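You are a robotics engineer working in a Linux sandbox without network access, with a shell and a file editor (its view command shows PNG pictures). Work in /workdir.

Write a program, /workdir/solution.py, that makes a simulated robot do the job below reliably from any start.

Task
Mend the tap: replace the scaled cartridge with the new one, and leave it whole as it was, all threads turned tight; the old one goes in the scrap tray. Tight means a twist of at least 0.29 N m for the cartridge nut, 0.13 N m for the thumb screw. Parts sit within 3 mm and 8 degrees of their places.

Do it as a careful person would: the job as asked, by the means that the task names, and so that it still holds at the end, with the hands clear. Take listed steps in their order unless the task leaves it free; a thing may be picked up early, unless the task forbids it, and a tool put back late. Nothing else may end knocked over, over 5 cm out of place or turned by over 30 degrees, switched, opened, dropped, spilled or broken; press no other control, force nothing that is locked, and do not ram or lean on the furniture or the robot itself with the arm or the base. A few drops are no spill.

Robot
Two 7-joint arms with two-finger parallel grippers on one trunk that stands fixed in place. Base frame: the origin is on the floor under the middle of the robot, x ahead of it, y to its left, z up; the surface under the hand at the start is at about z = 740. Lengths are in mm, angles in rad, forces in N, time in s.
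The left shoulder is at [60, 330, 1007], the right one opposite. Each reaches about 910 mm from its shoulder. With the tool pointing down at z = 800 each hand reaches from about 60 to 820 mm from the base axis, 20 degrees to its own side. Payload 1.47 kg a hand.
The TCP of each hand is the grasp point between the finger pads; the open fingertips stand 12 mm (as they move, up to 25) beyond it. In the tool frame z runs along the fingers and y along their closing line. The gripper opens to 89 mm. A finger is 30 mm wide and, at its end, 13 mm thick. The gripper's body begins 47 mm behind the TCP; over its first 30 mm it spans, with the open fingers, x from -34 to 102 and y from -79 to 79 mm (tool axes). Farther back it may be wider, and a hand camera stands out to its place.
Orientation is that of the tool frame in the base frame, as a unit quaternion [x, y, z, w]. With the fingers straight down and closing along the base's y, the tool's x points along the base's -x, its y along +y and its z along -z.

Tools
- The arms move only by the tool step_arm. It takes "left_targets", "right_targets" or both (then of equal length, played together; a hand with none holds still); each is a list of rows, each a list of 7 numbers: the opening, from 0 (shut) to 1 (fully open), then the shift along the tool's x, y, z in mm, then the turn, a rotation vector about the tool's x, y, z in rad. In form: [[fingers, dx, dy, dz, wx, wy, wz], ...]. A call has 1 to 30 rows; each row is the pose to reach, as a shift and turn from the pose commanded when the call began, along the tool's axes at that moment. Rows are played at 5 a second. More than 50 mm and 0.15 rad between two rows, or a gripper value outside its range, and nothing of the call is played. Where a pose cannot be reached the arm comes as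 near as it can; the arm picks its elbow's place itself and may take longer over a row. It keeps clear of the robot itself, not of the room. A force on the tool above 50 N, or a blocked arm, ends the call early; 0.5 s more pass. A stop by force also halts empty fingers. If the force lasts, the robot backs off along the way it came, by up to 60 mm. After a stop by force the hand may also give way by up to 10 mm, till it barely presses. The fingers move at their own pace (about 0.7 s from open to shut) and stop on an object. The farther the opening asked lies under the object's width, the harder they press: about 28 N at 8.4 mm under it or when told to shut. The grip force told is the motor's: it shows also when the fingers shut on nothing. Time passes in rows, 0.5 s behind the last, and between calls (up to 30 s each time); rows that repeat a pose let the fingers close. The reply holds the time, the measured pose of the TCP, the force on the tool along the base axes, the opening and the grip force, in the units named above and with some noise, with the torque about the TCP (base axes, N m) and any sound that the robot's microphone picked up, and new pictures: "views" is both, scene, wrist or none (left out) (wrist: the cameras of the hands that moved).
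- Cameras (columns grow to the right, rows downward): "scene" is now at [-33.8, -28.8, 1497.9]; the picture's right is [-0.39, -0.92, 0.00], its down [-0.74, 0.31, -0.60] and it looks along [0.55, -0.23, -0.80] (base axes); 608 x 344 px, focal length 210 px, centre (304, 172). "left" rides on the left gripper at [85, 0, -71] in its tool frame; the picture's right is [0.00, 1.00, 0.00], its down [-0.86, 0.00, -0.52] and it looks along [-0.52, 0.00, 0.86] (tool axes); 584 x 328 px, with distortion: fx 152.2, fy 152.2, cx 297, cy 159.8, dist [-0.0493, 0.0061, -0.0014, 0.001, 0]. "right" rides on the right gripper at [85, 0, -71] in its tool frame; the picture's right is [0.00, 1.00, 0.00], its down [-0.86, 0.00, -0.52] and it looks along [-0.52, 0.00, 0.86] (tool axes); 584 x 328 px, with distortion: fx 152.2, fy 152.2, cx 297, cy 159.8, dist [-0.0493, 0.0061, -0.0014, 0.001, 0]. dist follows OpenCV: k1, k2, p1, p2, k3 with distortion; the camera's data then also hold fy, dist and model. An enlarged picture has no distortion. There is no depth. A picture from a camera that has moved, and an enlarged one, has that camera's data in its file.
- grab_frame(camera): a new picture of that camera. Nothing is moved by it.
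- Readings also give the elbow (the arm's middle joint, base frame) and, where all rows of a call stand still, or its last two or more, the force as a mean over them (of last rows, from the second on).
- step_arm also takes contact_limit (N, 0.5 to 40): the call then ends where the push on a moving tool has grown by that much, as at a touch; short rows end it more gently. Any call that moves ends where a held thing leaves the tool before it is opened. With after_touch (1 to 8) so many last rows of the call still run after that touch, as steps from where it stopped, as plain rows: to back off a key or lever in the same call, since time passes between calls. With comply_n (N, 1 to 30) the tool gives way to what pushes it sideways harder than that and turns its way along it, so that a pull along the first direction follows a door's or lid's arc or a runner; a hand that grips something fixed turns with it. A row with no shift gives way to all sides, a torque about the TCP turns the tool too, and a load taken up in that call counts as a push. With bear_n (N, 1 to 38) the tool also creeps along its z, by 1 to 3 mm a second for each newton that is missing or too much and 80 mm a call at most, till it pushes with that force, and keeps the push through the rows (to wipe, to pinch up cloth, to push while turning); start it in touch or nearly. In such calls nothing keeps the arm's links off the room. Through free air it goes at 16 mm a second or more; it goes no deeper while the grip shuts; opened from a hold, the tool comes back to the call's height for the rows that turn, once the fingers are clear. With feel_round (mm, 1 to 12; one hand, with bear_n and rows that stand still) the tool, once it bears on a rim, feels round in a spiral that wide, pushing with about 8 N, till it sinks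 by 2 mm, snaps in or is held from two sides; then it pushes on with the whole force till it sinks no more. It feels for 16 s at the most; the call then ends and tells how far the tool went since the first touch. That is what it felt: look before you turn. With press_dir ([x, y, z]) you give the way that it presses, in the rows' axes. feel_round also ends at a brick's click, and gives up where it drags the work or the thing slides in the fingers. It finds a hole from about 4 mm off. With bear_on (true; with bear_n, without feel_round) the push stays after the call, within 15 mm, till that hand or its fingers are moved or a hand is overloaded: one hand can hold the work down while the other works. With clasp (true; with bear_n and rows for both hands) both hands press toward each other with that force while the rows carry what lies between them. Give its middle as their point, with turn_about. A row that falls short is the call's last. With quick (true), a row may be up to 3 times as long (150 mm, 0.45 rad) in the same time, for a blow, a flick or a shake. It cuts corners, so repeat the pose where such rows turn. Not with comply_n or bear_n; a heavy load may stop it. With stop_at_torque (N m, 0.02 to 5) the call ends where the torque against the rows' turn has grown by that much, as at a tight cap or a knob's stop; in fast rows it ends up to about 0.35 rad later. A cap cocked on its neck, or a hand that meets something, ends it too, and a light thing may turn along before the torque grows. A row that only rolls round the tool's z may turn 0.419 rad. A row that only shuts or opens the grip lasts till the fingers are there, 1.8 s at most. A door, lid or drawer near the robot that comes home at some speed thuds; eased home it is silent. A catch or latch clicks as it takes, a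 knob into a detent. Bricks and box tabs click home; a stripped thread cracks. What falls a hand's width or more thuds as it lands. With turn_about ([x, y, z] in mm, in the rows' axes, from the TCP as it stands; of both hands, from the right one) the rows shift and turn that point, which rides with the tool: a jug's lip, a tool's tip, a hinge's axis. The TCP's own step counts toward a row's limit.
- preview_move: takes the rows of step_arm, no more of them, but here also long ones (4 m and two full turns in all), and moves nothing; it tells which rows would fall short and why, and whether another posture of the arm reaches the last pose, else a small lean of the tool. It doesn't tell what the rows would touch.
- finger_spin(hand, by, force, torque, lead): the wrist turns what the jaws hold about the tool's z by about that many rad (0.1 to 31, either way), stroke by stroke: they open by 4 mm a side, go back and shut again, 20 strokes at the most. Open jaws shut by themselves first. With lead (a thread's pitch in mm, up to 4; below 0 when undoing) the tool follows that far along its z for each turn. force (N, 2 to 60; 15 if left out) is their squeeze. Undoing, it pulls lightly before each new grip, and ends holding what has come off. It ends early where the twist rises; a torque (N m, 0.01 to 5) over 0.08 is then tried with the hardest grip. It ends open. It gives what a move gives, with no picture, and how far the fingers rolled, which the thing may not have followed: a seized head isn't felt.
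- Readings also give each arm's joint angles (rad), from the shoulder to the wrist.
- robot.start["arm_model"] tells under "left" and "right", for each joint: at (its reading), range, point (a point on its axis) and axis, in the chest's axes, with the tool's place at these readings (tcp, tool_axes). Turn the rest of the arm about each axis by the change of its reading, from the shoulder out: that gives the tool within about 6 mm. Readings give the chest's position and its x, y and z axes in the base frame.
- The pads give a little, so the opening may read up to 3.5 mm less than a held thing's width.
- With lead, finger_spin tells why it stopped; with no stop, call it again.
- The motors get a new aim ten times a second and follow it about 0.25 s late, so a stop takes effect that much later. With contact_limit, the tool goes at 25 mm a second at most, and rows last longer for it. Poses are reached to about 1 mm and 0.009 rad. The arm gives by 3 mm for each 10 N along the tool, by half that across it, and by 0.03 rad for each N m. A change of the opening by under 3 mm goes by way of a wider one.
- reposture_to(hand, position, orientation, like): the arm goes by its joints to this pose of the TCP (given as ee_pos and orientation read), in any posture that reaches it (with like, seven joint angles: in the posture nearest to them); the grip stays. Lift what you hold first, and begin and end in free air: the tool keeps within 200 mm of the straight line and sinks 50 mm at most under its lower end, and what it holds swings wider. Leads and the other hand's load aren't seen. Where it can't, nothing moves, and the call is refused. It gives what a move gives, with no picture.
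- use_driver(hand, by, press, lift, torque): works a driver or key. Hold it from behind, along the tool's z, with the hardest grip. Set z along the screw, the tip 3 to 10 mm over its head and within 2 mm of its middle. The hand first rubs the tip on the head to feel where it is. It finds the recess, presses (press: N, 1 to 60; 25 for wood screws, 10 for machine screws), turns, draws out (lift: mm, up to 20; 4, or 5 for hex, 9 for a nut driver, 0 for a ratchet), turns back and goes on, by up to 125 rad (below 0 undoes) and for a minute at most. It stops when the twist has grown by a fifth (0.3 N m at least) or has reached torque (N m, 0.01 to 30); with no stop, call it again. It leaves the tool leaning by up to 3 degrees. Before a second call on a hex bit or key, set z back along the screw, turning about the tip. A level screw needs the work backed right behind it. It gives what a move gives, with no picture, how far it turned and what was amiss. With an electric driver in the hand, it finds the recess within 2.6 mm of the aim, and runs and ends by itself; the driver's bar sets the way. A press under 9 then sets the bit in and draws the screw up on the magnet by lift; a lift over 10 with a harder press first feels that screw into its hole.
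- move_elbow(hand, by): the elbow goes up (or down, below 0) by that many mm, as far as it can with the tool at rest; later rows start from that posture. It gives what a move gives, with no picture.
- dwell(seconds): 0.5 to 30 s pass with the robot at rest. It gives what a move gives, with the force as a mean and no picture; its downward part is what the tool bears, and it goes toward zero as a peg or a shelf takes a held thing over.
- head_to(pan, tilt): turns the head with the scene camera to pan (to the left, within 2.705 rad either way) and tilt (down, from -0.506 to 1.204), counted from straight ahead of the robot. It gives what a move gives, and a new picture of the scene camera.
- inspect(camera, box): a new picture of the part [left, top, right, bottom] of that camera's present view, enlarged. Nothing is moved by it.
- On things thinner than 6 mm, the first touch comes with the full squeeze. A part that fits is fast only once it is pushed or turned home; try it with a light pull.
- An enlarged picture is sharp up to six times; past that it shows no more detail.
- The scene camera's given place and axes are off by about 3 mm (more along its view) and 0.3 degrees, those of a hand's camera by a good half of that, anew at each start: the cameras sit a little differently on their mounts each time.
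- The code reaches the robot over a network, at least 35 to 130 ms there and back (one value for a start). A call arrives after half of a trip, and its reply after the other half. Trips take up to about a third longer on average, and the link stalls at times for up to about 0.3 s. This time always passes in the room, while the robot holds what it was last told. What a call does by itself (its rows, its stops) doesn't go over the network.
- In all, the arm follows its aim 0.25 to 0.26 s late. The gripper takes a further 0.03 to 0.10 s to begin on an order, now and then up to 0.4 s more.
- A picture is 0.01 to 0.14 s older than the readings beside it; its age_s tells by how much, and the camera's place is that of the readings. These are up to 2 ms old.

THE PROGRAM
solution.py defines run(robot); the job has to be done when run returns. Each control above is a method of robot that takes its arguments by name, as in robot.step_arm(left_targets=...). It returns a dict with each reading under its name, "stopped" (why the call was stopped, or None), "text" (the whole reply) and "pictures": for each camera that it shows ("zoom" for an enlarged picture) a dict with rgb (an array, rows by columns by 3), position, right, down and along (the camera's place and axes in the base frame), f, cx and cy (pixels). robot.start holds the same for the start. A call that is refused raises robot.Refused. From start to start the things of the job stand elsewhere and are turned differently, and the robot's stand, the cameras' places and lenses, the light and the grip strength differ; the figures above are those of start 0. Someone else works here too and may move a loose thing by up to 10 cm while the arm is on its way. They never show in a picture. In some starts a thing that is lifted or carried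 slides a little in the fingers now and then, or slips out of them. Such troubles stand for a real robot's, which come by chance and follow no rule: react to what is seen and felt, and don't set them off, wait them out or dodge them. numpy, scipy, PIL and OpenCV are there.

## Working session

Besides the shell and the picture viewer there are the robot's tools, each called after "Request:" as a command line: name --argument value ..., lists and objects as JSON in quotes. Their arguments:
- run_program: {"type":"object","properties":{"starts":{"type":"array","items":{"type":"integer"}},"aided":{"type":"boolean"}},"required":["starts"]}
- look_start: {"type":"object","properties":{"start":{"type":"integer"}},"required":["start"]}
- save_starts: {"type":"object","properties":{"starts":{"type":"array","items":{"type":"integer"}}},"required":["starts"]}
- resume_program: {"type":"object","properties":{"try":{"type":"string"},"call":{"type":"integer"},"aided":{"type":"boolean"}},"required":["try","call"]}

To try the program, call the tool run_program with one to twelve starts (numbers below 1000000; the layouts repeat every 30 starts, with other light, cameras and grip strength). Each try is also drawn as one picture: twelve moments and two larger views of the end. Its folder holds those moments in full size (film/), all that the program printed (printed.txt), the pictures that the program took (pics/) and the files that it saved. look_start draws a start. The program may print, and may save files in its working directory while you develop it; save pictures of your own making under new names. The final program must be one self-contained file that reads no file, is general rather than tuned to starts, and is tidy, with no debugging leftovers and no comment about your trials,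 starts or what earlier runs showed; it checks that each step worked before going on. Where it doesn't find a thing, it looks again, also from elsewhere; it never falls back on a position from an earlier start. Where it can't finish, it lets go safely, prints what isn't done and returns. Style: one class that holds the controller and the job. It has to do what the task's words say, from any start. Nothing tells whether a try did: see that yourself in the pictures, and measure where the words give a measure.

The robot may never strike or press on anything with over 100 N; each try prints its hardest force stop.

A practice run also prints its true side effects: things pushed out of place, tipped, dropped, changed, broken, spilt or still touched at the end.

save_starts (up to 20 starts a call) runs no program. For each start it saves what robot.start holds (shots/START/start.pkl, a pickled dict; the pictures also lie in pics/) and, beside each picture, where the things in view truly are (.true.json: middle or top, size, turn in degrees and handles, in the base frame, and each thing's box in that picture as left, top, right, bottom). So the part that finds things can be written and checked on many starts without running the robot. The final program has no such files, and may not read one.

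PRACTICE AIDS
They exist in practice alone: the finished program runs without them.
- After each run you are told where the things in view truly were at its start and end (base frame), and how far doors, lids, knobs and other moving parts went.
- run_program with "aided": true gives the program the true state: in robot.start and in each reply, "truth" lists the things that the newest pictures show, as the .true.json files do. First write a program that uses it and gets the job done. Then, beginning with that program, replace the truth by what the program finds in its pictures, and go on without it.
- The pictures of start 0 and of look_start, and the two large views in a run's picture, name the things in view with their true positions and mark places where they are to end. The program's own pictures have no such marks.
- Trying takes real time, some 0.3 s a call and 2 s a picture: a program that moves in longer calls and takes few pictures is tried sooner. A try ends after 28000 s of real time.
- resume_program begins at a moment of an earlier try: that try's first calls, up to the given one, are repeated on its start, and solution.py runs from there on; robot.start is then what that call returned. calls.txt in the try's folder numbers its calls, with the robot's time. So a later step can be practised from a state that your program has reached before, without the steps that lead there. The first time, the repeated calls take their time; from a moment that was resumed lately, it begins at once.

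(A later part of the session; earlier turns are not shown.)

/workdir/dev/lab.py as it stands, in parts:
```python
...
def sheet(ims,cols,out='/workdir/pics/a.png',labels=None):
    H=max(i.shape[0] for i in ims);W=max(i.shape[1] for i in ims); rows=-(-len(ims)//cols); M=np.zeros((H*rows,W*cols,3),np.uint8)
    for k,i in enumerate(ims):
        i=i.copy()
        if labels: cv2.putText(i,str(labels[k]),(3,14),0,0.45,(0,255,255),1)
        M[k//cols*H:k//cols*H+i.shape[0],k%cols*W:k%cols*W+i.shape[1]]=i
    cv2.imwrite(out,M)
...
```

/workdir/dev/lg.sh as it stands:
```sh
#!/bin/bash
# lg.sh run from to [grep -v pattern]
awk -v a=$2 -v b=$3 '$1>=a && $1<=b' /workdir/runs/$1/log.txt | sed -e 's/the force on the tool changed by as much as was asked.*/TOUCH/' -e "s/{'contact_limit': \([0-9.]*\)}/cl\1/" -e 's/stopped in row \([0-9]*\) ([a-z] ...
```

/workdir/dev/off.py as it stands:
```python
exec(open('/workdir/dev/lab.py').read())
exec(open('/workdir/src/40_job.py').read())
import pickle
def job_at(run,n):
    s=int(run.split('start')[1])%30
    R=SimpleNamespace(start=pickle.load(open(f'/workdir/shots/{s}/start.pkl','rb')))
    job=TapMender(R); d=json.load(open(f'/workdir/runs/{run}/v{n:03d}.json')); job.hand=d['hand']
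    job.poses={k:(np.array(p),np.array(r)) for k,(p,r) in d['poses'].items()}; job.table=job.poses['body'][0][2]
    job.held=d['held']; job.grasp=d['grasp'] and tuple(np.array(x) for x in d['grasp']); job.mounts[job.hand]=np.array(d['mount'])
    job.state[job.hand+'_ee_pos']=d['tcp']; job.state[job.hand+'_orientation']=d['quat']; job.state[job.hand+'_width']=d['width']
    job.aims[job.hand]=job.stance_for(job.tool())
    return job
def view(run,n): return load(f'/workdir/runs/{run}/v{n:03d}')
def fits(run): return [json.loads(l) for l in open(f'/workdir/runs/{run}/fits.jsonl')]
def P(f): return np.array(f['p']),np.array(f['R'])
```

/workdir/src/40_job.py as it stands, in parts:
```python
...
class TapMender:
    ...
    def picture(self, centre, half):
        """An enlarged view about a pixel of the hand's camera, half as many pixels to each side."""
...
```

```bash
cd /workdir; W=200 dev/lg.sh 034_start97 400 560 'spot\|examine\|any \|key ' | head -70
```

```text
 403 . 10 l [381.6 -62.9 846.6] t0.01 y0.31 [0.9 0.3 -0. 2.1 -0. 0.8 -1.9] F [-0.2, 0.8, 0.3] Mz -0.03 w 88.4 0.1 
 403 < locate ([412. -75.1 757.7] ln1.58 x-1.86 z2.78) ERR[1. -1.7 -1.1] t90/90 dyaw 93
 403 > pick_up l new ([412. -75.1 757.7] ln1.58 x-1.86 z2.78)
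 403 > make_room l new ([412. -75.1 757.7] ln1.58 x-1.86 z2.78)
 403 > nudge l new ([412. -75.1 757.7] ln1.58 x-1.86 z2.78)
 403 ! pick_up RuntimeError('the fingers had no room at the new cartridge')
 403 ! put_on RuntimeError('the fingers had no room at the new cartridge')
 403 > make_safe l
 428 . 1 l [381.7 -62.8 846.7] t0.01 y0.31 [0.9 0.3 -0. 2.1 -0. 0.8 -1.9] F [-0.2, -0.4, -0.4] Mz 0.04 w 88.4 0.1 
 429 . 4 l [382.8 -64. 886.9] t0.01 y0.31 [0.9 0.2 -0. 2. -0. 0.9 -1.9] F [-0.3, -0.8, -0.3] Mz -0.03 w 88.4 0.0 
 429 > put_on l new
 429 > watch_tap l
 433 . 18 l [497.9 -49.5 1010.3] t0.00 y2.42 [0.9 0.4 -0.2 1.4 0.1 1.3 -0.1] F [-0.2, -0.2, 0.0] Mz 0.02 w 88.4 0.1 
 433 > locate l new
 438 . 18 l [381.1 -62.2 817.2] t0.00 y0.95 [0.9 0.3 -0. 2.1 0. 0.7 -1.3] F [-0.4, 0.1, -0.4] Mz -0.05 w 88.4 0.2 
 442 . 11 l [380.8 -63. 846.1] t0.00 y2.25 [1.1 0.3 -0.2 2.1 0.1 0.8 -0.1] F [0.0, 0.5, 0.5] Mz 0.05 w 88.4 0.1 
 442 < locate ([411.8 -74.5 757.3] ln1.57 x-1.92 z2.79) ERR[0.5 -2. -0.8] t90/90 dyaw 89
 442 > pick_up l new ([411.8 -74.5 757.3] ln1.57 x-1.92 z2.79)
 442 > make_room l new ([411.8 -74.5 757.3] ln1.57 x-1.92 z2.79)
 442 > nudge l new ([411.8 -74.5 757.3] ln1.57 x-1.92 z2.79)
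 442 ! pick_up RuntimeError('the fingers had no room at the new cartridge')
 442 ! put_on RuntimeError('the fingers had no room at the new cartridge')
 442 > make_safe l
 464 . 1 l [380.8 -63.1 846.1] t0.00 y2.25 [1.1 0.3 -0.2 2.1 0.1 0.8 -0.1] F [-1.2, 0.0, -0.7] Mz 0.02 w 88.4 0.1 
 466 . 5 l [380.9 -63.4 887.2] t0.00 y2.25 [1.1 0.2 -0.2 2. 0.1 0.9 -0. ] F [-0.2, -0.5, 0.4] Mz -0.01 w 88.4 0.1 
 466 > put_on l new
 466 > watch_tap l
 469 . 11 l [497.2 -49.1 1010.2] t0.00 y2.42 [0.9 0.4 -0.3 1.4 0.1 1.3 -0.1] F [-0.6, -0.1, 0.1] Mz -0.01 w 88.4 0.0 
 469 > locate l new
 474 . 18 l [381.1 -61.9 817.3] t0.00 y0.96 [1. 0.3 -0.1 2.1 0. 0.7 -1.3] F [0.2, 0.5, 0.3] Mz -0.01 w 88.4 0.0 
 478 . 11 l [380.6 -63.5 845.5] t0.00 y2.25 [1.2 0.3 -0.3 2.1 0.1 0.8 -0.1] F [0.3, -0.2, 0.2] Mz 0.02 w 88.4 0.2 
 478 < locate ([411.8 -75. 757.3] ln1.57 x-1.93 z2.78) ERR[0.5 -2.3 -0.7] t90/90 dyaw 89
 478 > pick_up l new ([411.8 -75. 757.3] ln1.57 x-1.93 z2.78)
 478 > make_room l new ([411.8 -75. 757.3] ln1.57 x-1.93 z2.78)
 478 > nudge l new ([411.8 -75. 757.3] ln1.57 x-1.93 z2.78)
 478 ! pick_up RuntimeError('the fingers had no room at the new cartridge')
 478 ! put_on RuntimeError('the fingers had no room at the new cartridge')
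 478 > make_safe l
 502 . 1 l [380.7 -63.6 845.6] t0.00 y2.25 [1.2 0.3 -0.3 2.1 0.1 0.8 -0.1] F [0.0, 0.7, 0.7] Mz 0.02 w 88.4 0.1 
 503 . 5 l [380.2 -63.7 886.8] t0.00 y2.25 [1.2 0.2 -0.3 2. 0.1 0.9 -0.1] F [0.3, -0.2, 0.1] Mz 0.02 w 88.4 0.0 
 503 > put_on l new
 503 > watch_tap l
 506 . 11 l [496.4 -49. 1010.3] t0.00 y2.42 [1. 0.4 -0.4 1.5 0.1 1.3 -0.1] F [-0.7, -0.9, 0.1] Mz -0.01 w 88.4 0.0 
 506 > locate l new
 511 . 18 l [381.4 -64. 815.8] t0.01 y0.96 [1.1 0.3 -0.2 2.1 0.1 0.7 -1.4] F [-1.5, 0.6, -0.5] Mz 0.0 w 88.4 0.0 
 515 . 11 l [381. -63.6 845.9] t0.00 y2.26 [1.3 0.3 -0.4 2.1 0.2 0.8 -0.1] F [-0.3, -1.4, -0.8] Mz -0.01 w 88.4 0.1 
 515 < locate ([412. -74.6 757.3] ln1.57 x-1.92 z2.79) ERR[0.6 -2.2 -0.7] t89/90 dyaw 89
 515 > pick_up l new ([412. -74.6 757.3] ln1.57 x-1.92 z2.79)
 515 > make_room l new ([412. -74.6 757.3] ln1.57 x-1.92 z2.79)
 515 > nudge l new ([412. -74.6 757.3] ln1.57 x-1.92 z2.79)
 515 ! pick_up RuntimeError('the fingers had no room at the new cartridge')
 515 ! put_on RuntimeError('the fingers had no room at the new cartridge')
 515 > make_safe l
 539 . 1 l [381.1 -63.5 845.9] t0.00 y2.26 [1.3 0.3 -0.4 2.1 0.2 0.8 -0.1] F [0.1, 0.1, 0.8] Mz 0.02 w 88.4 0.1 
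 540 . 5 l [380.5 -62.5 885.3] t0.00 y2.26 [1.3 0.2 -0.4 2. 0.1 0.9 -0.1] F [-0.1, -0.5, -0.1] Mz 0.04 w 88.4 0.0 
 540 > put_on l new
 540 > watch_tap l
 543 . 11 l [497. -50.1 1011.3] t0.00 y2.43 [1.1 0.4 -0.5 1.4 0.2 1.3 -0.1] F [0.0, -0.2, -0.9] Mz 0.0 w 88.4 0.1 
 543 > locate l new
 548 . 18 l [381.8 -64.1 815.8] t0.00 y0.95 [1.2 0.4 -0.3 2.1 0.2 0.7 -1.4] F [0.3, 0.0, -0.4] Mz 0.01 w 88.4 0.0 
 552 . 11 l [380.1 -63.3 845.9] t0.00 y2.25 [1.4 0.3 -0.5 2.1 0.2 0.8 -0.1] F [0.5, 0.2, 0.1] Mz 0.0 w 88.4 0.1 
 552 < locate ([412.1 -74.6 757.5] ln1.57 x-1.93 z2.79) ERR[0.7 -2.2 -0.4] t89/90 dyaw 89
 552 > pick_up l new ([412.1 -74.6 757.5] ln1.57 x-1.93 z2.79)
 552 > make_room l new ([412.1 -74.6 757.5] ln1.57 x-1.93 z2.79)
 552 > nudge l new ([412.1 -74.6 757.5] ln1.57 x-1.93 z2.79)
 552 ! pick_up RuntimeError('the fingers had no room at the new cartridge')
 552 ! put_on RuntimeError('the fingers had no room at the new cartridge')
 552 > make_safe l
```

```bash
cd /workdir; W=170 dev/lg.sh 034_start103 490 790 'spot\|examine\|any \|key \|watch\|put_on\|make_safe\| w 88' | head -60; echo; W=220 dev/lg.sh 034_start108 480 620 'spot\|examine\|any \|key \|watch\|put_on\| w 88' | head -50
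```

```text
 490 DROP nut from [488.3 -101.2 828.4] to [491.0, -129.0, 751.0] t180 tap [597. -99.6 740.9] rel [106.1 29.1 10.1]
 492 . 1 l [487.6 -100.8 856.8] t0.00 y2.44 [0.1 0.8 0.9 1.5 -0.6 1.1 0.5] F [-0.5, -0.1, -0.2] Mz 0.01 w 66.9 0.1 
 493 . 4 l [487.8 -101.5 896.2] t0.00 y2.44 [0.1 0.7 0.9 1.5 -0.6 1.2 0.4] F [0.2, 0.2, 0.5] Mz -0.01 w 66.9 0.1 
 496 > locate l nut
 526 < locate ([491.3 -128.7 762.3] ln3.14 x2.94 z-1.51) ERR[0.4 0.2 0.3] t179/180 dyaw 55
 526 > pick_up l nut ([491.3 -128.7 762.3] ln3.14 x2.94 z-1.51)
 526 > make_room l nut ([491.3 -128.7 762.3] ln3.14 x2.94 z-1.51)
 526 > nudge l nut ([491.3 -128.7 762.3] ln3.14 x2.94 z-1.51)
 561 . 19 l [498.4 -170.5 792.7] t0.60 y3.93 [1.2 0.9 -0.3 1.3 -0.5 1. 2.1] F [0.1, 0.9, -0.9] Mz -0.01 w 0.0 22.6 
 562 . 4 l [507.4 -165.3 777.3] t0.60 y3.93 [1.2 0.9 -0.3 1.3 -0.5 0.9 2.1] F [-1.0, 0.8, 0.6] Mz 0.01 w 0.0 22.9 cl3 r4 TOUCH
 564 . 5 l [485.6 -178.5 815.2] t0.60 y3.93 [1.2 0.9 -0.3 1.3 -0.5 1. 2.1] F [-0.4, 0.4, 0.3] Mz 0.01 w 0.0 22.3 
 564 ! pick_up RuntimeError('the fingers had no room at the cartridge nut')
 565 . 1 l [485.6 -178.5 815.3] t0.60 y3.93 [1.2 0.9 -0.3 1.3 -0.5 1. 2.1] F [0.5, 0.8, -1.3] Mz 0.02 w 29.7 0.1 
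 566 . 4 l [466.4 -190. 847. ] t0.60 y3.93 [1.3 0.8 -0.3 1.3 -0.5 1.1 2.1] F [1.1, -0.2, 0.2] Mz 0.02 w 29.7 0.2 
 570 > locate l nut
 580 < locate ([491.1 -128.8 762.8] ln3.14 x0.79 z-0.96) ERR[0.1 0.1 0.8] t179/180 dyaw -67
 580 > pick_up l nut ([491.1 -128.8 762.8] ln3.14 x0.79 z-0.96)
 580 > make_room l nut ([491.1 -128.8 762.8] ln3.14 x0.79 z-0.96)
 580 > locate l lever
 605 < locate ([447.8 -191.6 742.8] ln0.09 x3.14 z3.13) ERR[0.2 -0.5 1.1] t5/6 dyaw 0
 605 > pick_up l lever ([447.8 -191.6 742.8] ln0.09 x3.14 z3.13)
 607 . 3 l [443.1 -190.5 791.4] t0.09 y-0.00 [0.6 0.8 0.5 1.5 -0.6 0.9 -1.9] F [-0.6, 0.3, 0.4] Mz 0.01 w 55.7 0.1 
 608 . 5 l [445.1 -191.8 769.8] t0.09 y-0.00 [0.6 0.9 0.5 1.4 -0.6 0.9 -1.9] F [-0.5, 0.1, -0.5] Mz 0.0 w 55.7 0.1 cl5 
 609 . 1 l [445. -191.7 769.7] t0.09 y-0.00 [0.6 0.9 0.5 1.4 -0.6 0.9 -1.9] F [-0.1, 0.0, 0.0] Mz 0.0 w 38.6 28.0 
 609 > way_out l ([445.3 -191.6 772.5] ln3.05 x3.14 z-0.01)
 609 > lift l
 610 . 3 l [445. -192.2 784. ] t0.09 y-0.00 [0.6 0.9 0.5 1.4 -0.6 0.9 -1.9] F [-1.1, -0.1, -1.4] Mz 0.0 w 38.6 27.9 cl35 
 610 > park l
 613 . 9 l [462.9 -219.1 817.4] t0.01 y-0.02 [0.6 1. 0.6 1.1 -0.5 1.2 -2. ] F [-0.2, -0.5, -1.0] Mz -0.02 w 38.6 27.8 
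 613 > is_bare l
 613 < is_bare True 
 613 > set_down l [462. -219.6 740.9] -0.03 0.00
 615 . 6 l [461.8 -219.9 790. ] t0.00 y-0.02 [0.6 1. 0.5 1.1 -0.5 1.1 -2. ] F [0.0, -0.3, -0.2] Mz 0.0 w 38.6 28.3 
 615 > in_hand l
 615 < in_hand 0.70 ([-0.3 0. 27.1] ln3.14 x0.01 z3.04)ERR[0.1 0.2 1.6] t0/0 dyaw 0
 616 . 2 l [460.9 -219.5 780.3] t0.01 y-0.03 [0.6 1. 0.5 1.1 -0.5 1.1 -2. ] F [-0.2, -0.3, -1.2] Mz -0.02 w 38.6 28.4 cl4 
 618 . 15 l [461.8 -219.5 768.3] t0.01 y-0.02 [0.6 1. 0.5 1.1 -0.5 1.1 -2. ] F [-0.4, -0.8, 0.4] Mz -0.01 w 38.6 27.8 cl2.5 r7 TOUCH
 618 > let_go l
 619 . 1 l [461.7 -219.3 768.7] t0.01 y-0.02 [0.6 1. 0.5 1.1 -0.5 1.1 -2. ] F [-0.1, -1.2, -0.9] Mz 0.04 w 38.6 28.1 
 620 . 1 l [461.8 -219.7 769.3] t0.01 y-0.03 [0.6 1. 0.5 1.1 -0.5 1.1 -2. ] F [0.2, -0.3, 0.4] Mz -0.02 w 53.6 0.1 
 621 . 2 l [460.8 -219.9 791.1] t0.01 y-0.02 [0.6 1. 0.5 1.1 -0.5 1.1 -2. ] F [0.2, 0.0, -0.1] Mz 0.03 w 53.6 0.0 
 621 ! pick_up RuntimeError('the fingers had no room at the cartridge nut')
 622 . 1 l [460.7 -220. 791.2] t0.01 y-0.03 [0.6 1. 0.5 1.1 -0.5 1.1 -2. ] F [-0.4, 0.4, -0.1] Mz -0.01 w 67.1 0.0 
 623 . 5 l [461.7 -219.7 832.1] t0.01 y-0.03 [0.6 1. 0.6 1.1 -0.5 1.2 -2. ] F [-0.3, 0.4, 0.2] Mz 0.01 w 67.1 0.0 
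 628 > locate l nut
 637 < locate ([491.4 -128.9 762.8] ln3.14 x-2.94 z-0.58) ERR[0.4 0. 0.8] t179/180 dyaw 78
 637 > pick_up l nut ([491.4 -128.9 762.8] ln3.14 x-2.94 z-0.58)
 637 > make_room l nut ([491.4 -128.9 762.8] ln3.14 x-2.94 z-0.58)
 637 > locate l lever
 664 < locate ([462.3 -219.8 743. ] ln0.10 x3.12 z3.10) ERR[-0.4 0.1 1.1] t5/6 dyaw 0
 664 > pick_up l lever ([462.3 -219.8 743. ] ln0.10 x3.12 z3.10)
 665 . 3 l [457.2 -219.7 792.3] t0.10 y-0.03 [0.6 1. 0.5 1.2 -0.6 1. -1.9] F [-0.8, -0.5, -0.2] Mz 0.04 w 55.0 0.0 
 667 . 5 l [460. -219.5 769.7] t0.10 y-0.03 [0.6 1. 0.5 1.2 -0.6 1. -1.9] F [0.1, 0.4, 0.0] Mz 0.0 w 55.0 0.1 cl5 
 668 . 1 l [459.8 -219.4 769.3] t0.10 y-0.03 [0.6 1. 0.5 1.2 -0.6 1. -1.9] F [0.8, 0.3, 0.0] Mz 0.0 w 39.1 28.3 
 668 > way_out l ([459.7 -219.6 772.6] ln3.04 x3.12 z-0.03)
 668 > lift l
 670 . 3 l [459. -219.4 784.5] t0.10 y-0.03 [0.6 1. 0.5 1.2 -0.6 1. -1.9] F [-0.5, -0.2, -0.4] Mz -0.01 w 39.1 27.5 cl35 
 674 . 19 l [596.5 -99.5 915. ] t0.00 y0.00 [0.4 0.9 0.6 0.9 -0.5 1.4 -2.3] F [-0.6, -0.7, -1.4] Mz -0.02 w 39.1 28.0 
 676 . 2 l [596.5 -99.5 915.3] t0.00 y0.00 [0.4 0.9 0.6 0.9 -0.5 1.4 -2.3] F [-0.6, 0.3, -0.3] Mz 0.04 w 47.5 0.0 
 678 DROP lever from [596.3 -99.4 888.4] to [561.0, -100.0, 871.0] t7 tap [597. -99.6 740.9] rel [36. 0.3 130.1]

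 497 < locate ([441. -141.1 768.7] ln2.59 x-1.58 z1.57) ERR[-0.9 -0.3 -0.6] t148/149 dyaw 87
 497 > pick_up l nut ([441. -141.1 768.7] ln2.59 x-1.58 z1.57)
 507 . 15 l [441.4 -138.9 812.2] t0.00 y1.57 [0.6 0.7 0.4 1.6 -0.3 0.9 -0.5] F [0.5, -0.9, 0.6] Mz -0.02 w 60.9 0.1 
 509 . 9 l [441. -138.1 767.5] t0.00 y1.57 [0.6 0.7 0.3 1.6 -0.3 0.8 -0.5] F [-0.3, 0.0, 0.3] Mz 0.02 w 60.9 0.1 cl5 
 511 . 1 l [440.2 -138.3 767.6] t0.00 y1.57 [0.6 0.7 0.3 1.6 -0.3 0.8 -0.5] F [-0.1, -0.2, 0.0] Mz -0.01 w 44.7 28.1 
 511 > way_out l ([441. -138.9 770.5] ln3.14 x-1.57 z3.14)
 511 > lift l
 512 . 4 l [441.5 -139.5 785.9] t0.00 y1.57 [0.6 0.7 0.3 1.6 -0.3 0.9 -0.5] F [1.0, -0.8, -0.2] Mz 0.01 w 44.7 27.9 cl35 
 512 > park l
 519 . 30 l [449.2 424.4 927.7] t1.01 y4.47 [-0.2 0.4 -0.4 1.8 0.7 1.8 0.5] F [-0.2, 0.1, -0.6] Mz 0.0 w 44.7 28.0 
 521 . 6 l [450.1 423.6 851.3] t1.01 y4.48 [-0.2 0.6 -0.4 1.9 0.8 1.7 0.4] F [0.0, -0.1, -0.7] Mz 0.02 w 44.7 27.4 
 521 > is_bare l
 521 < is_bare True 
 521 > set_down l [447.1 415.3 739.7] 4.47 1.57
 523 . 6 l [449. 424.1 823.8] t1.01 y4.47 [-0.2 0.6 -0.4 1.9 0.8 1.7 0.3] F [-0.2, 0.6, -1.0] Mz -0.01 w 44.7 27.4 
 523 > in_hand l
 523 < in_hand 0.60 ([2.6 0.5 -1.1] ln0.55 x0.01 z-3.14)ERR[0.4 -1.4 0. ] t90/91 dyaw 3
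 525 . 1 l [449.1 423.7 814.9] t1.03 y4.47 [-0.2 0.6 -0.4 1.8 0.8 1.7 0.3] F [0.4, 0.6, -1.3] Mz -0.01 w 44.7 27.8 cl4 
 526 . 15 l [448.7 424. 805.8] t1.02 y4.47 [-0.2 0.7 -0.4 1.8 0.8 1.7 0.3] F [-1.3, 0.2, -0.1] Mz 0.04 w 44.7 27.7 cl2.5 r5 TOUCH
 526 > let_go l
 527 . 1 l [448.8 424. 805.8] t1.02 y4.47 [-0.2 0.7 -0.4 1.8 0.8 1.7 0.3] F [-0.1, 0.5, -0.2] Mz 0.04 w 44.7 27.7 
 528 . 1 l [449.1 423.9 806. ] t1.03 y4.47 [-0.2 0.7 -0.4 1.8 0.8 1.7 0.3] F [0.0, 0.9, 0.8] Mz 0.01 w 58.8 0.1 
 530 . 5 l [458.3 460.5 828.9] t1.02 y4.47 [-0.3 0.7 -0.4 1.7 0.7 1.8 0.3] F [0.0, 0.0, 0.3] Mz -0.02 w 58.8 0.0 
 530 > locate l nut
 537 < locate ([436.4 374.2 761.4] ln3.13 x0.78 z1.47) ERR[0.4 0.4 -0.6] t179/180 dyaw 56
 537 > pick_up l nut ([436.4 374.2 761.4] ln3.13 x0.78 z1.47)
 545 . 14 l [447.2 393.7 798.8] t0.60 y4.19 [0.3 0.5 -0.7 2.1 0.7 1.3 0.2] F [-0.2, 0.3, 0.1] Mz 0.02 w 60.9 0.0 
 547 . 7 l [438.6 375.3 769.8] t0.60 y4.19 [0.3 0.5 -0.7 2.1 0.7 1.2 0.2] F [0.1, 0.7, 0.1] Mz 0.01 w 60.9 0.0 cl5 
 549 . 1 l [438.7 375.5 770. ] t0.60 y4.19 [0.3 0.5 -0.7 2.1 0.7 1.2 0.2] F [0.8, 1.2, 0.6] Mz 0.0 w 44.9 27.6 
 549 > way_out l ([437.8 376.1 773.1] ln2.54 x1.05 z-2.09)
 549 > lift l
 550 . 3 l [437.5 375.1 786.7] t0.60 y4.19 [0.3 0.5 -0.7 2.1 0.7 1.3 0.2] F [0.1, 0.2, -1.0] Mz -0.01 w 44.9 28.5 cl35 
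 550 > park l
 555 . 21 l [449.8 396.4 817.2] t0.96 y4.84 [1.3 0.7 -1.1 2.3 -0.4 0.9 2.2] F [0.4, 0.2, -0.1] Mz 0.03 w 44.9 28.0 
 555 > is_bare l
 555 < is_bare True 
 555 > set_down l [447.1 415.3 739.7] 4.84 1.57
 557 . 6 l [450. 397.1 788.5] t0.96 y4.84 [1.3 0.7 -1. 2.3 -0.4 0.8 2.3] F [-0.7, 0.1, -1.3] Mz 0.01 w 44.9 27.3 
 557 > in_hand l
 557 < in_hand 0.53 ([2.7 0.6 8.1] ln0.61 x0.32 z0.00)ERR[0.1 0.2 0. ] t90/90 dyaw -87
 558 . 1 l [449.2 396.7 778.4] t0.96 y4.84 [1.2 0.7 -1. 2.3 -0.4 0.8 2.3] F [0.1, -0.3, -2.5] Mz 0.01 w 44.9 27.9 cl4 
 560 . 14 l [449.2 396.4 765.7] t0.96 y4.84 [1.2 0.8 -1. 2.3 -0.3 0.8 2.3] F [0.3, -1.0, 0.1] Mz -0.02 w 44.9 27.3 cl2.5 r6 TOUCH
 560 > let_go l
 561 . 1 l [449.2 396.5 766.7] t0.96 y4.84 [1.2 0.8 -1. 2.3 -0.3 0.8 2.3] F [-0.5, 0.3, -0.6] Mz 0.03 w 44.9 27.6 
 562 . 1 l [449.2 396.5 766.8] t0.96 y4.84 [1.2 0.8 -1. 2.3 -0.3 0.8 2.3] F [-0.5, 0.0, 0.2] Mz 0.02 w 59.5 0.0 
 563 . 4 l [452.9 366.1 786.7] t0.96 y4.84 [1.3 0.7 -1. 2.3 -0.3 0.9 2.3] F [-0.6, 0.9, -0.1] Mz 0.02 w 59.5 0.1 
 563 > locate l nut
 567 > unwind l
 578 < locate ([442.6 403.5 762.8] ln1.57 x0.07 z1.70) ERR[0.2 0.4 -0.2] t89/90 dyaw -92
 578 > pick_up l nut ([442.6 403.5 762.8] ln1.57 x0.07 z1.70)
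```

```bash
cd /workdir; W=250 dev/lg.sh 034_start108 578 760 'spot\|examine\|any \|key \|watch\|put_on\| w 88\|way_out\|> lift\|is_bare' | sed 's/Mz [-0-9.]* //' | head -64
```

```text
 578 < locate ([442.6 403.5 762.8] ln1.57 x0.07 z1.70) ERR[0.2 0.4 -0.2] t89/90 dyaw -92
 578 > pick_up l nut ([442.6 403.5 762.8] ln1.57 x0.07 z1.70)
 587 . 17 l [436.3 452.2 804.3] t0.61 y4.84 [-0.3 0.3 -0.3 2.3 0.7 1. 0.6] F [-0.6, -0.3, 0.6] w 61.3 0.1 
 589 . 9 l [439.2 429.9 770.4] t0.61 y4.84 [-0.3 0.3 -0.2 2.3 0.8 1. 0.6] F [-0.1, 0.4, 1.2] w 61.3 0.1 cl5 
 590 . 1 l [439.2 429.8 770.4] t0.60 y4.84 [-0.3 0.3 -0.2 2.3 0.8 1. 0.6] F [0.0, -0.4, 0.8] w 45.2 27.3 
 592 . 3 l [438.3 429.8 786. ] t0.60 y4.84 [-0.3 0.3 -0.2 2.3 0.8 1. 0.6] F [-0.5, -0.5, 0.7] w 45.2 28.0 cl35 
 592 > park l
 599 . 30 l [339.5 -205.3 891.6] t0.92 y1.91 [0.6 0.3 0.5 2.1 1.8 0.3 -1.9] F [0.7, 0.4, -0.6] w 45.2 28.1 
 602 . 10 l [326.4 -282.3 816.2] t0.96 y1.61 [0.8 0.7 0.4 1.8 2.2 0.2 -2.6] F [0.4, 0.5, -1.1] w 45.2 28.3 
 604 . 7 l [279. -297.2 816.7] t0.96 y1.91 [1.4 0.6 -0.2 1.8 3. 0.2 -2.9] F [-1.2, -1.1, -1.0] w 45.2 27.6 
 604 > set_down l [282.1 -304.7 739.7] 1.91 0.00
 606 . 6 l [278.9 -296.7 789.4] t0.96 y1.90 [1.6 0.7 -0.4 1.8 2.9 0.3 -2.7] F [-0.8, 0.1, -0.7] w 45.2 28.1 
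 606 > in_hand l
 606 < in_hand 0.61 ([-17.7 0.2 21.4] ln2.17 x3.02 z0.00)ERR[0.2 0.1 -0.4] t0/1 dyaw 133
 607 . 2 l [279.4 -296.8 777.9] t0.97 y1.90 [1.6 0.7 -0.4 1.8 2.9 0.3 -2.6] F [-0.2, -0.4, -0.5] w 45.2 27.9 cl4 
 609 . 14 l [280.4 -298. 766.5] t0.98 y1.90 [1.7 0.8 -0.5 1.8 2.9 0.4 -2.5] F [-0.5, -0.3, 0.3] w 45.2 27.5 cl2.5 r6 TOUCH
 609 > let_go l
 610 . 1 l [280.4 -297.4 767.3] t0.97 y1.90 [1.7 0.8 -0.5 1.8 2.9 0.4 -2.5] F [-0.1, -0.2, 0.6] w 45.2 26.7 
 611 . 1 l [281.4 -297.6 767.1] t0.97 y1.90 [1.7 0.8 -0.5 1.8 2.9 0.4 -2.5] F [0.8, -0.8, -0.8] w 59.6 0.1 
 612 . 5 l [269.6 -267. 790.3] t0.97 y1.90 [1.8 0.7 -0.6 1.9 2.8 0.4 -2.5] F [0.5, -0.1, -1.3] w 59.6 0.1 
 612 > locate l nut
 616 . 14 l [281.8 -303.6 803.1] t0.00 y1.91 [1.7 1. -0.7 1.2 0.7 1.2 -0.3] F [0.3, 0.5, 0.5] w 89.1 0.1 
 616 < locate ([283.2 -304.8 739.7] ln0.01 x1.97 z2.42) ERR[0.2 0.2 -0.3] t0/0 dyaw 132
 616 > pick_up l nut ([283.2 -304.8 739.7] ln0.01 x1.97 z2.42)
 618 . 3 l [283.1 -303.7 793.4] t0.01 y1.91 [1.7 1. -0.8 1.2 0.7 1.2 -0.3] F [0.4, 0.5, 0.0] w 61.5 0.1 
 620 . 6 l [283.6 -304. 767.3] t0.01 y1.91 [1.7 1.1 -0.7 1.2 0.7 1.1 -0.3] F [-0.1, -0.2, 0.2] w 61.5 0.0 cl5 
 621 . 1 l [283.6 -304. 767.6] t0.01 y1.91 [1.7 1.1 -0.7 1.2 0.7 1.1 -0.3] F [-0.7, 0.0, -0.1] w 45.3 27.6 
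 622 . 3 l [284.2 -304.8 782. ] t0.01 y1.91 [1.7 1.1 -0.7 1.2 0.7 1.1 -0.3] F [0.3, 0.6, -1.1] w 45.3 27.9 cl35 
 622 > insert l nut
 625 . 29 l [286.4 -305.2 916.5] t0.01 y3.40 [1.7 1. -1. 1. 0.8 1.5 1.2] F [0.4, -0.9, -0.9] w 45.3 28.0 {'OOR': 'row 10 (row 10: the arm would meet the other arm; short by 8.0 mm and 0.0 rad)'}
 625 ! insert RuntimeError('the left arm does not reach')
 625 > make_safe l
 626 . 3 l [286.2 -305.3 916.3] t0.01 y3.40 [1.7 1. -1. 1. 0.8 1.5 1.2] F [-0.1, -0.1, -0.8] w 45.3 27.9 cl35 {'OOR': 'row 1 (row 1: the arm would meet the other arm; short by 4.0 mm and 0.0 rad)'}
 626 ! lift RuntimeError('the left arm does not reach')
 627 . 3 l [286.2 -305.3 916.3] t0.01 y3.40 [1.7 1. -1. 1. 0.8 1.5 1.2] F [0.0, 1.0, 0.1] w 45.3 27.8 cl35 {'OOR': 'row 1 (row 1: the arm would meet the other arm; short by 5.0 mm and 0.0 rad)'}
 627 ! lift RuntimeError('the left arm does not reach')
 633 . 30 l [286.3 -305.2 770.4] t0.01 y3.40 [1.7 1.2 -0.9 1.2 0.9 1.2 1.1] F [0.6, 0.2, -0.9] w 45.3 27.7 cl3 
 634 . 6 l [286.7 -305.2 767.5] t0.01 y3.40 [1.7 1.2 -0.9 1.2 0.9 1.2 1.1] F [1.7, 0.8, 1.0] w 45.3 27.5 cl3 r2 TOUCH
 634 > let_go l
 635 . 1 l [285.4 -305.2 768.2] t0.01 y3.40 [1.7 1.2 -0.9 1.2 0.9 1.2 1.1] F [-0.1, 0.7, -0.6] w 45.3 27.7 
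 636 . 1 l [285.5 -305.3 768.4] t0.01 y3.40 [1.7 1.2 -0.9 1.2 0.9 1.2 1.1] F [-0.3, 1.4, 0.2] w 58.7 0.0 
 638 . 4 l [285.7 -304.6 794.3] t0.01 y3.40 [1.7 1.1 -0.9 1.2 0.9 1.2 1.1] F [0.3, 0.5, 0.0] w 58.7 0.1 
 638 . 1 l [285.2 -304.6 794.2] t0.01 y3.40 [1.7 1.1 -0.9 1.2 0.9 1.2 1.1] F [0.0, 0.4, 0.6] w 73.0 0.0 
 640 . 4 l [285.4 -304.9 834.3] t0.01 y3.41 [1.7 1.1 -0.9 1.1 0.8 1.3 1.1] F [-0.1, -0.1, -0.2] w 73.0 0.1 
 641 > locate l nut
 644 < locate ([286.4 -304.9 739.7] ln0.01 x-2.81 z3.03) ERR[0.3 0.1 -0.3] t0/0 dyaw 133
 644 > pick_up l nut ([286.4 -304.9 739.7] ln0.01 x-2.81 z3.03)
 644 > unwind l
 646 . 20 l [285.8 -305.3 917.6] t0.00 y3.41 [1.8 1.2 -1.3 1. 1.1 1.6 1.1] F [0.0, -0.3, 0.1] w 60.9 0.0 {'OOR': 'row 4 (row 4: the arm would meet the other arm; short by 20.0 mm and 0.0 rad)'}
 647 . move_elbow l [285.5 -305.6 916.7] t0.00 y3.41 [1.8 1.2 -1.3 1. 1.1 1.6 1.1] F [-0.4, -1.0, 0.1] w 60.9 0.1 {'hand': 'left', 'by': 300} {'OOR': 'row 1'}
 649 . 7 l [284.7 -303.4 795. ] t0.01 y3.41 [1.9 1.5 -1.6 1.1 1.5 1.6 1. ] F [0.5, 0.0, -0.2] w 60.9 0.1 
 651 . 6 l [285.6 -305.3 767.4] t0.01 y3.41 [1.9 1.5 -1.5 1.1 1.5 1.6 1. ] F [0.3, 0.2, -0.3] w 60.9 0.1 cl5 
 653 . 1 l [285.8 -305.3 767.4] t0.01 y3.40 [1.9 1.5 -1.5 1.1 1.5 1.6 1. ] F [0.0, 1.5, 0.0] w 45.2 27.8 
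 654 . 3 l [286.3 -305.4 783.8] t0.01 y3.40 [1.9 1.5 -1.6 1.1 1.5 1.6 1. ] F [-0.2, -0.1, -0.8] w 45.2 27.4 cl35 
 654 > insert l nut
 656 . 25 l [286.7 -306.6 912.1] t0.01 y3.41 [1.8 1.3 -1.6 0.9 1.4 1.8 1.1] F [-0.4, -0.5, -1.2] w 45.2 27.9 {'OOR': 'row 6 (row 6: the arm would meet the other arm; short by 13.0 mm and 0.0 rad)'}
 656 ! insert RuntimeError('the left arm does not reach')
 656 > make_safe l
 657 . 3 l [286.9 -306.5 912.6] t0.01 y3.41 [1.8 1.3 -1.6 0.9 1.4 1.8 1.1] F [-0.5, 0.0, -1.4] w 45.2 27.7 cl35 {'OOR': 'row 1 (row 1: the arm would meet the other arm; short by 4.0 mm and 0.0 rad)'}
 657 ! lift RuntimeError('the left arm does not reach')
 658 . 3 l [286.8 -306.5 912.5] t0.01 y3.41 [1.8 1.3 -1.6 0.9 1.4 1.8 1.1] F [0.1, -0.3, -0.5] w 45.2 27.6 cl35 {'OOR': 'row 1 (row 1: the arm would meet the other arm; short by 5.0 mm and 0.0 rad)'}
 658 ! lift RuntimeError('the left arm does not reach')
 664 . 30 l [287.2 -306.4 767.4] t0.01 y3.41 [1.9 1.5 -1.5 1.1 1.5 1.6 1. ] F [0.4, -0.3, 0.8] w 45.2 27.5 cl3 r30 TOUCH
 664 > let_go l
```

```bash
cd /workdir; W=200 dev/lg.sh 034_start106 750 900 ' \. \|spot body' | head -50; cat src/30_vision.py | sed -n 235,375p
```

```text
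 750 DROP lever from [433.3 -26.6 828.2] to [451.0, -28.0, 792.0] t65 tap [547.1 -50.1 740.6] rel [96.1 -22.1 51.4]
 750 ! put_on RuntimeError('the lever slipped out of the fingers')
 750 > make_safe l
 752 > put_on l lever
 752 > watch_tap l
 755 > locate l lever
 755 > watch_tap l
 757 > examine l lever ([547.1 -50.1 865.6] ln0.00 x-3.14 z2.39)
 761 spot lever [v99] 3 [([534. -49.8 864.7] ln0.04 x-3.13 z0.07) 0.34] ERR[49.4 -22.2 82.4] t2/65 dyaw -83 0.2s
 761 spot lever [v99] 640 [([533.2 -49.9 880.8] ln3.06 x3.14 z-2.81) 0.36] ERR[47.7 -22.1 82.8] t175/65 dyaw -84 7.6s
 771 any lever [v100 v99] [([547.1 -49.6 864.9] ln3.04 x3.12 z-2.61) 0.27] ERR[61.5 -21.3 67.4] t174/65 dyaw -85 9.1s
 771 < examine [([547.1 -49.6 864.9] ln3.04 x3.12 z-2.61) 0.27] ERR[61.5 -21.3 67.4] t174/65 dyaw -85
 771 > examine l lever ([542.6 -50.1 877.6] ln0.93 x-3.14 z-3.14)
 782 spot lever [v101] 3 [([539.5 -57.1 877.5] ln0.93 x2.95 z3.13) 0.19] ERR[61.5 -25. 63.5] t53/65 dyaw -95 0.3s
 782 spot lever [v101] 640 [([548.8 -62.7 882.9] ln3.09 x3.10 z-1.30) 0.34] ERR[64. -33.8 81.9] t177/65 dyaw -86 8.1s
 793 any lever [v102 v101] [([547.2 -50.1 863.4] ln3.12 x-3.00 z1.64) 0.30] ERR[62.5 -26.7 62.9] t178/65 dyaw -75 10.4s
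 793 < examine [([547.2 -50.1 863.4] ln3.12 x-3.00 z1.64) 0.00] ERR[62.5 -26.7 62.9] t178/65 dyaw -75
 808 spot lever [v104] 320 [([570.7 -356.6 771.8] ln2.35 x1.42 z3.11) 0.14] ERR[118.8 -295. -30.2] t134/65 dyaw 177 3.3s
 808 spot lever [v105] 320 [([517.3 206.3 782.1] ln2.36 x0.01 z-1.69) 0.08] ERR[99.3 228.6 -20.3] t135/65 dyaw 96 2.8s
 808 spot lever [v106] 320 [([288.9 32. 761.5] ln1.57 x-0.19 z1.38) 0.26] ERR[-127.4 62. -35.3] t90/65 dyaw 85 3.0s
 808 spot lever [v107] 320 [([584.7 289.5 781.1] ln2.34 x3.05 z-1.57) 0.18] ERR[100. 314.5 -20. ] t134/65 dyaw -89 2.9s
 808 spot lever [v108] 320 [([401.6 -22.6 767.7] ln2.35 x2.83 z-1.77) 0.06] ERR[-82.8 9.7 -34.2] t134/65 dyaw -101 2.7s
 828 spot lever [v110] 320 [([553.6 281. 775.1] ln1.55 x-1.58 z3.13) 0.06] ERR[93.8 275.4 -21.3] t88/65 dyaw 5 2.4s
 828 spot lever [v111] 320 [([513.9 -270.5 760. ] ln0.82 x-1.09 z0.30) 0.18] ERR[84.1 -270.3 -32.7] t46/65 dyaw 33 2.7s
 828 spot lever [v112] 320 [([463.9 -67.5 760.6] ln1.53 x1.58 z0.01) 0.19] ERR[21. -5.7 -35.2] t87/65 dyaw -173 2.4s
 828 spot lever [v113] 320 [([595.4 279.5 775.6] ln1.59 x-1.58 z-0.01) 0.10] ERR[152.5 273.8 -21.2] t91/65 dyaw 5 2.4s
 828 spot lever [v114] 640 [([566.1 -114.2 755. ] ln0.79 x-3.00 z1.87) 0.15] ERR[80.1 -85.2 -36.4] t45/65 dyaw -75 5.2s
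 850 spot lever [v116] 640 [([450.7 -40. 775.2] ln1.51 x-1.43 z0.14) 0.19] ERR[12.9 -44.2 -20.2] t86/65 dyaw 14 5.1s
 850 spot lever [v117] 320 [([557.2 -108.9 762.5] ln1.58 x-3.13 z-1.55) 0.16] ERR[72.9 -89.9 -35.6] t90/65 dyaw -83 2.8s
 850 spot lever [v118] 640 [([460. -16.4 767.6] ln2.35 x0.04 z-1.63) 0.08] ERR[42.4 7.1 -34.1] t134/65 dyaw 98 4.3s
 850 spot lever [v119] 320 [([460.2 -71.3 761.3] ln1.54 x2.05 z0.48) 0.11] ERR[1.4 -9.4 -35.4] t88/65 dyaw -146 2.4s
 850 spot lever [v120] 640 [([488. -115.7 767.4] ln2.32 x1.54 z-3.07) 0.26] ERR[31.9 -54.4 -34.2] t132/65 dyaw -175 4.3s
 874 spot lever [v122] 320 [([521.1 211.3 775.7] ln1.59 x-0.01 z-1.58) 0.22] ERR[103.7 230.6 -21.3] t90/65 dyaw 95 2.5s
 874 spot lever [v123] 640 [([451.9 -17.7 756.2] ln0.84 x0.15 z1.54) 0.21] ERR[34. 21.7 -36.7] t48/65 dyaw 104 4.5s
 874 ! locate RuntimeError('the lever was not found')
 874 ! put_on RuntimeError('the lever was not found')
 874 > make_safe l
 884 > put_on l lever
 884 > watch_tap l
 889 > locate l lever
 889 > watch_tap l
 890 > examine l lever ([547.1 -50.1 865.6] ln0.00 x-3.14 z2.39)
 894 spot lever [v126] 3 [([535.3 -49.8 864.9] ln0.03 x-3.14 z-0.13) 0.34] ERR[50.5 -21.9 82.3] t1/65 dyaw -83 0.3s
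 894 spot lever [v126] 640 [([533. -49.9 867.5] ln0.10 x3.13 z-2.87) 0.36] ERR[47.4 -21.7 80.8] t5/65 dyaw -84 8.4s


def level_grid(xs, ys, z=0.0):
    return np.stack(np.meshgrid(xs, ys, [z]), -1)[:, :, 0].astype(float)


def level_shifts(reach, step):
    line = np.arange(-(reach // step), reach // step + 1) * step
    shifts = level_grid(line, line).reshape(-1, 3)
    return shifts[np.linalg.norm(shifts, axis=1) <= reach + 1e-6]


def space_shifts(reach, step):
    shifts = (np.arange(-reach, reach + 1, step)[:, None, None] * UP + level_shifts(reach, step)).reshape(-1, 3)
    return shifts[np.linalg.norm(shifts, axis=1) <= reach + step / 2]


def edge_equations(view, solid, pose, reach, others=()):
    """For each edge point: where it is, how its pixel follows a shift of it, how far off it is, and its weight."""
    points, normals = contour(view, solid, pose, others)
    if not len(points):
        return np.zeros((0, 3)), np.zeros((0, 3)), np.zeros(0), np.zeros(0)
    points = place(pose, points)
    pixels = project(view, points)
    reach = max(reach / pixel_size(view, pose[0]), 1.5)
    offsets, strength = nearest_edges(view, pixels, normals, reach)
    slopes = np.stack([np.sum((project(view, points + step) - pixels) * normals, 1) for step in np.eye(3) / 10], 1) * 10
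    return points, slopes, offsets, strength / (1 + (offsets / (0.35 * reach)) ** 2) ** 2


def refine(views, solid, pose, freedom, others=(), axes=np.eye(3), reaches=(3, 2, 2, 1.2, 1.2, 0.8, 0.8)):
    """Draw a pose onto the edges. freedom: how far it may well shift along, and turn about, each of the axes.

    Gives the pose and a score from 0 to 1: the share of its edges that is there, less what its colours lack.
    """
    pivot, gone = solid.points.mean(0), np.zeros(6)
    stiffness = np.diag(1 / np.maximum(np.array(freedom, float), 1e-4) ** 2)
    for reach in reaches:
        centre = place(pose, pivot)
        normal, pull = stiffness.copy(), -stiffness @ gone
        for view in views:
            points, slopes, offsets, weights = edge_equations(view, solid, pose, reach, others)
            rows = np.hstack([slopes @ axes, np.cross(points - centre, slopes) @ axes])
            normal += 0.25 * (rows.T * weights) @ rows
            pull += 0.25 * (rows.T * weights) @ offsets
        step = np.linalg.solve(normal, pull)
        gone += step
        turned = turn(axes @ step[3:]) @ pose[1]
        pose = centre + axes @ step[:3] - turned @ pivot, turned
    scores = []
    for view in views:
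        weights = edge_equations(view, solid, pose, max(1.6, 3 * pixel_size(view, pose[0])), others)[3]
        by_colours = colour_share(view, solid, pose, others)
        expected = max(len(weights), 0.6 * len(contour(view, solid, pose)[0]), 40)
        scores.append(solid.dullness * weights.sum() / expected * min(1.0, 0.4 + 0.8 * by_colours))
    return pose, float(np.mean(scores))


def best_of(fits):
    """Of pairs that end in a score, the one with the highest."""
    return max(fits, key=lambda fit: fit[1])


def spot(views, solid, poses, shifts, freedom, others=(), axes=np.eye(3), count=3):
    """The best fit, with its score, among the poses and their shifts."""
    reach = max(3.0, 3 * pixel_size(views[0], poses[0][0]))
    reaches = reach * np.array([1, 0.7, 0.7, 0.4, 0.4, 0.27, 0.27])
    return best_of(refine(views, solid, pose, freedom, others, axes, reaches)
                   for pose in sweep(views, solid, poses, shifts, others, count))


def spot_standing(view, solid, poses, shifts, others=(), count=3):
    """The best fit of a large thing on the table: a coarse sweep, then a fine one about each of its likeliest poses."""
    return best_of(spot([view], solid, [(origin, turn_z(angle) @ axes) for angle in np.arange(-2, 3) * 0.04],
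                        level_shifts(12, 2), (10, 10, 0, 0, 0, 0.2), others, count=2)
                   for origin, axes in sweep([view], solid, poses, shifts, others, count))


def spot_any_way(views, name, guess, others):
    """The best fit of a part that has its middle near that of a guess, however it is turned; this takes two views."""
    def about(centre, turns):
        return [(centre - axes @ solid.middle, axes) for axes in turns]

    def polish(pose, first_turn=np.eye(3)):
        turns = [pose[1] @ first_turn @ turn(nudge) for nudge in space_shifts(1, 1) * 5 / solid.size]
        pose = spot(views, solid, about(place(pose, solid.middle), turns), space_shifts(4.5, 1.5),
                    (5, 5, 5, 0.3, 0.3, 0.3), others, count=2)[0]
        return refine(views, solid, pose, (3, 3, 3, 0.2, 0.2, 0.2), others)

    def merit(fit):
        """The score, with a bonus where the marks on the part's top show as they should and a loss where not."""
        weights = np.concatenate([edge_equations(view, TOP_MARKS[name], fit[0], 1.6, [(solid, fit[0]), *others])[3]
                                  for view in views])
        return fit[1] + 0.5 * np.sum(weights - 0.33) / max(len(weights), 20)

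    solid = SHAPES[name]
    poses = about(place(guess, solid.middle), [axes for _, axes in (guess, *ways_to_rest(name, guess[0]))])
    best = best_of(map(polish, sweep(views, solid, poses, space_shifts(15, 3), others, count=6)))
    return max(best, polish(best[0], FACING), key=merit) if name in TOP_MARKS else best


def turn_to_key(views, pose, others):
    """Spin a cartridge's pose to its square stem and then to its key; the score tells how clear the key is."""
    others = [(SHAPES["new"], spun(pose, PI + bearing(local(pose, views[-1].camera[0])))), *others]
    poses = [spun(pose, angle) for angle in np.arange(0, PI / 2, 0.08)]
    stem = spot(views[::-1], STEM_SHAPE, poses, np.zeros((1, 3)), (0.4, 0.4, 0.2, 0, 0, 0.1), others, count=4)[0]
    fits = []
    for quarter in range(4):
        turned = spun((pose[0], stem[1]), quarter * PI / 2)
        score = max(refine([view], KEY_SHAPE, turned, (0.5, 0.5, 0.5, 0, 0, 0), others, reaches=(1.5, 1))[1]
                    for view in views)
        fits.append((turned, score))
    return best_of(fits)


def seen_from_above(view, image, grid):
    """An image of the view laid onto a level grid of points; zero where the view doesn't show them."""
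    seen = in_sight(view, grid.reshape(-1, 3)).reshape(grid.shape[:2] + (1,) * (image.ndim - 2))
    return lookup(image, project(view, grid)) * seen


def changes(view, earlier, grid):
    """How much a view differs from an earlier one from the same place, from 0 to 1, on a level grid."""
    now, then = (seen_from_above(each, each.tone, grid) for each in (view, earlier))
    both = (now[..., 0] > 0) & (then[..., 0] > 0)
    gain = np.median(then[both] / now[both], axis=0)
    return np.clip(np.linalg.norm(now * gain - then, axis=2) * both / 0.15 - 0.35, 0, 1).astype(np.float32)


def peaks(weights, grid, size, count):
    """The points of the grid about which the weights gather in patches of about that radius."""
    cells = size / apart(grid[0, 0], grid[0, 1])
    heap = cv2.GaussianBlur(weights, (0, 0), 0.5 * cells) - 0.8 * cv2.GaussianBlur(weights, (0, 0), 1.5 * cells)
    found = []
    while len(found) < count and heap.max() > 0.06:
        row, column = np.unravel_index(np.argmax(heap), heap.shape)
        found.append(grid[row, column])
        cv2.circle(heap, (int(column), int(row)), int(1.2 * cells) + 4, 0, -1)
    return found
```

```bash
cd /workdir; cat > /tmp/a.py <<'E'
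exec(open('/workdir/dev/off.py').read())
ims=[cv2.resize(view('034_start106',n).picture['rgb'][:,:,::-1],None,fx=1,fy=1)[::-1,::-1] for n in (116,118,119,123)]
sheet(ims,2)
E
python3 /tmp/a.py; sed -n 175,234p src/30_vision.py
```

```text
        view.maps[spread] = np.array(maps) - 0.5 * np.mean(maps, 0)
    return view.maps[spread]


def telling_skin(view, solid, pose, others):
    """Which points of a thing's surface show their own colour; bright metal may mirror the mat instead."""
    points, normals = place(pose, solid.skin), solid.normals @ pose[1].T
    rays = points - view.camera[0]
    mirrored = rays - 2 * normals * np.sum(rays * normals, axis=1, keepdims=True)
    telling = (solid.colours != "metal") | (mirrored[:, 2] > 0.1 * np.linalg.norm(rays, axis=1))
    return np.flatnonzero(telling & in_sight(view, points, [(solid, pose), *others]))


def likeness(view, solid, pose, shifts, spread, others=(), most=160):
    """How well the picture shows the thing at each shift of the pose: (by its edges, by its colours)."""
    def sum_at(images, layers, points):
        inner = local(view.camera, points).T.astype(np.float32)[:, None] + inner_shifts[:, :, None]
        scale = np.float32(view.focal) / np.maximum(inner[2], 1)
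        x, y = (np.floor(inner[i] * scale + np.float32(view.centre[i] + 0.5)).astype(np.int32) for i in (0, 1))
        width, height = view.size
        seen = (x > 1) & (x < width - 2) & (y > 1) & (y < height - 2)
        return (images.take(((layers * height + y) * width + x) * seen) * seen).sum(1)

    inner_shifts = (shifts @ view.camera[1]).T.astype(np.float32)
    points, normals = contour(view, solid, pose, others)
    some = slice(None, None, len(points) // most + 1)
    directions = np.rint(np.arctan2(normals[some, 1], normals[some, 0]) / (PI / 8)).astype(int) % 8
    by_edges = sum_at(edge_maps(view, spread), directions, place(pose, points[some])) / max(len(directions), 12)
    seen = telling_skin(view, solid, pose, others)
    seen = seen[::len(seen) // (most // 2) + 1]
    if len(seen) < 4:
        return by_edges, np.full(len(shifts), 0.5)
    by_colours = sum(sum_at(colour_map(view, colour), 0, place(pose, solid.skin[seen[solid.colours[seen] == colour]]))
                     for colour in set(solid.colours[seen])) / max(len(seen), 12)
    if len(solid.surround):
        around = place(pose, solid.surround)
        around = around[unhidden(around, view.camera[0], [(solid, pose), *others])]
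        by_colours *= np.minimum(1.3 * sum_at(colour_map(view, "green"), 0, around) / max(len(around), 12), 1) ** 2
    return by_edges, by_colours


def colour_share(view, solid, pose, others):
    """How much of a thing shows in its colours."""
    return likeness(view, solid, pose, np.zeros((1, 3)), 1, others)[1][0]


def sweep(views, solid, poses, shifts, others=(), count=3):
    """The likeliest few of the poses, each tried at all shifts."""
    step = np.sort(np.linalg.norm(shifts - shifts[0], axis=1))[1] if len(shifts) > 1 else 1.0
    spreads = [int(np.clip(step / pixel_size(view, poses[0][0]), 1, 9)) for view in views]
    ranked = []
    for pose in poses:
        by_edges, by_colours = np.sum([likeness(view, solid, pose, shifts, spread, others)
                                       for view, spread in zip(views, spreads)], axis=0)
        score = by_edges + 0.35 * by_colours
        for _ in range(count):
            best = np.argmax(score)
            ranked.append((score[best], (pose[0] + shifts[best], pose[1])))
            score[np.linalg.norm(shifts - shifts[best], axis=1) < 3.1 * step] = -1
    return [pose for _, pose in sorted(ranked, key=lambda entry: -entry[0])[:count]]
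```

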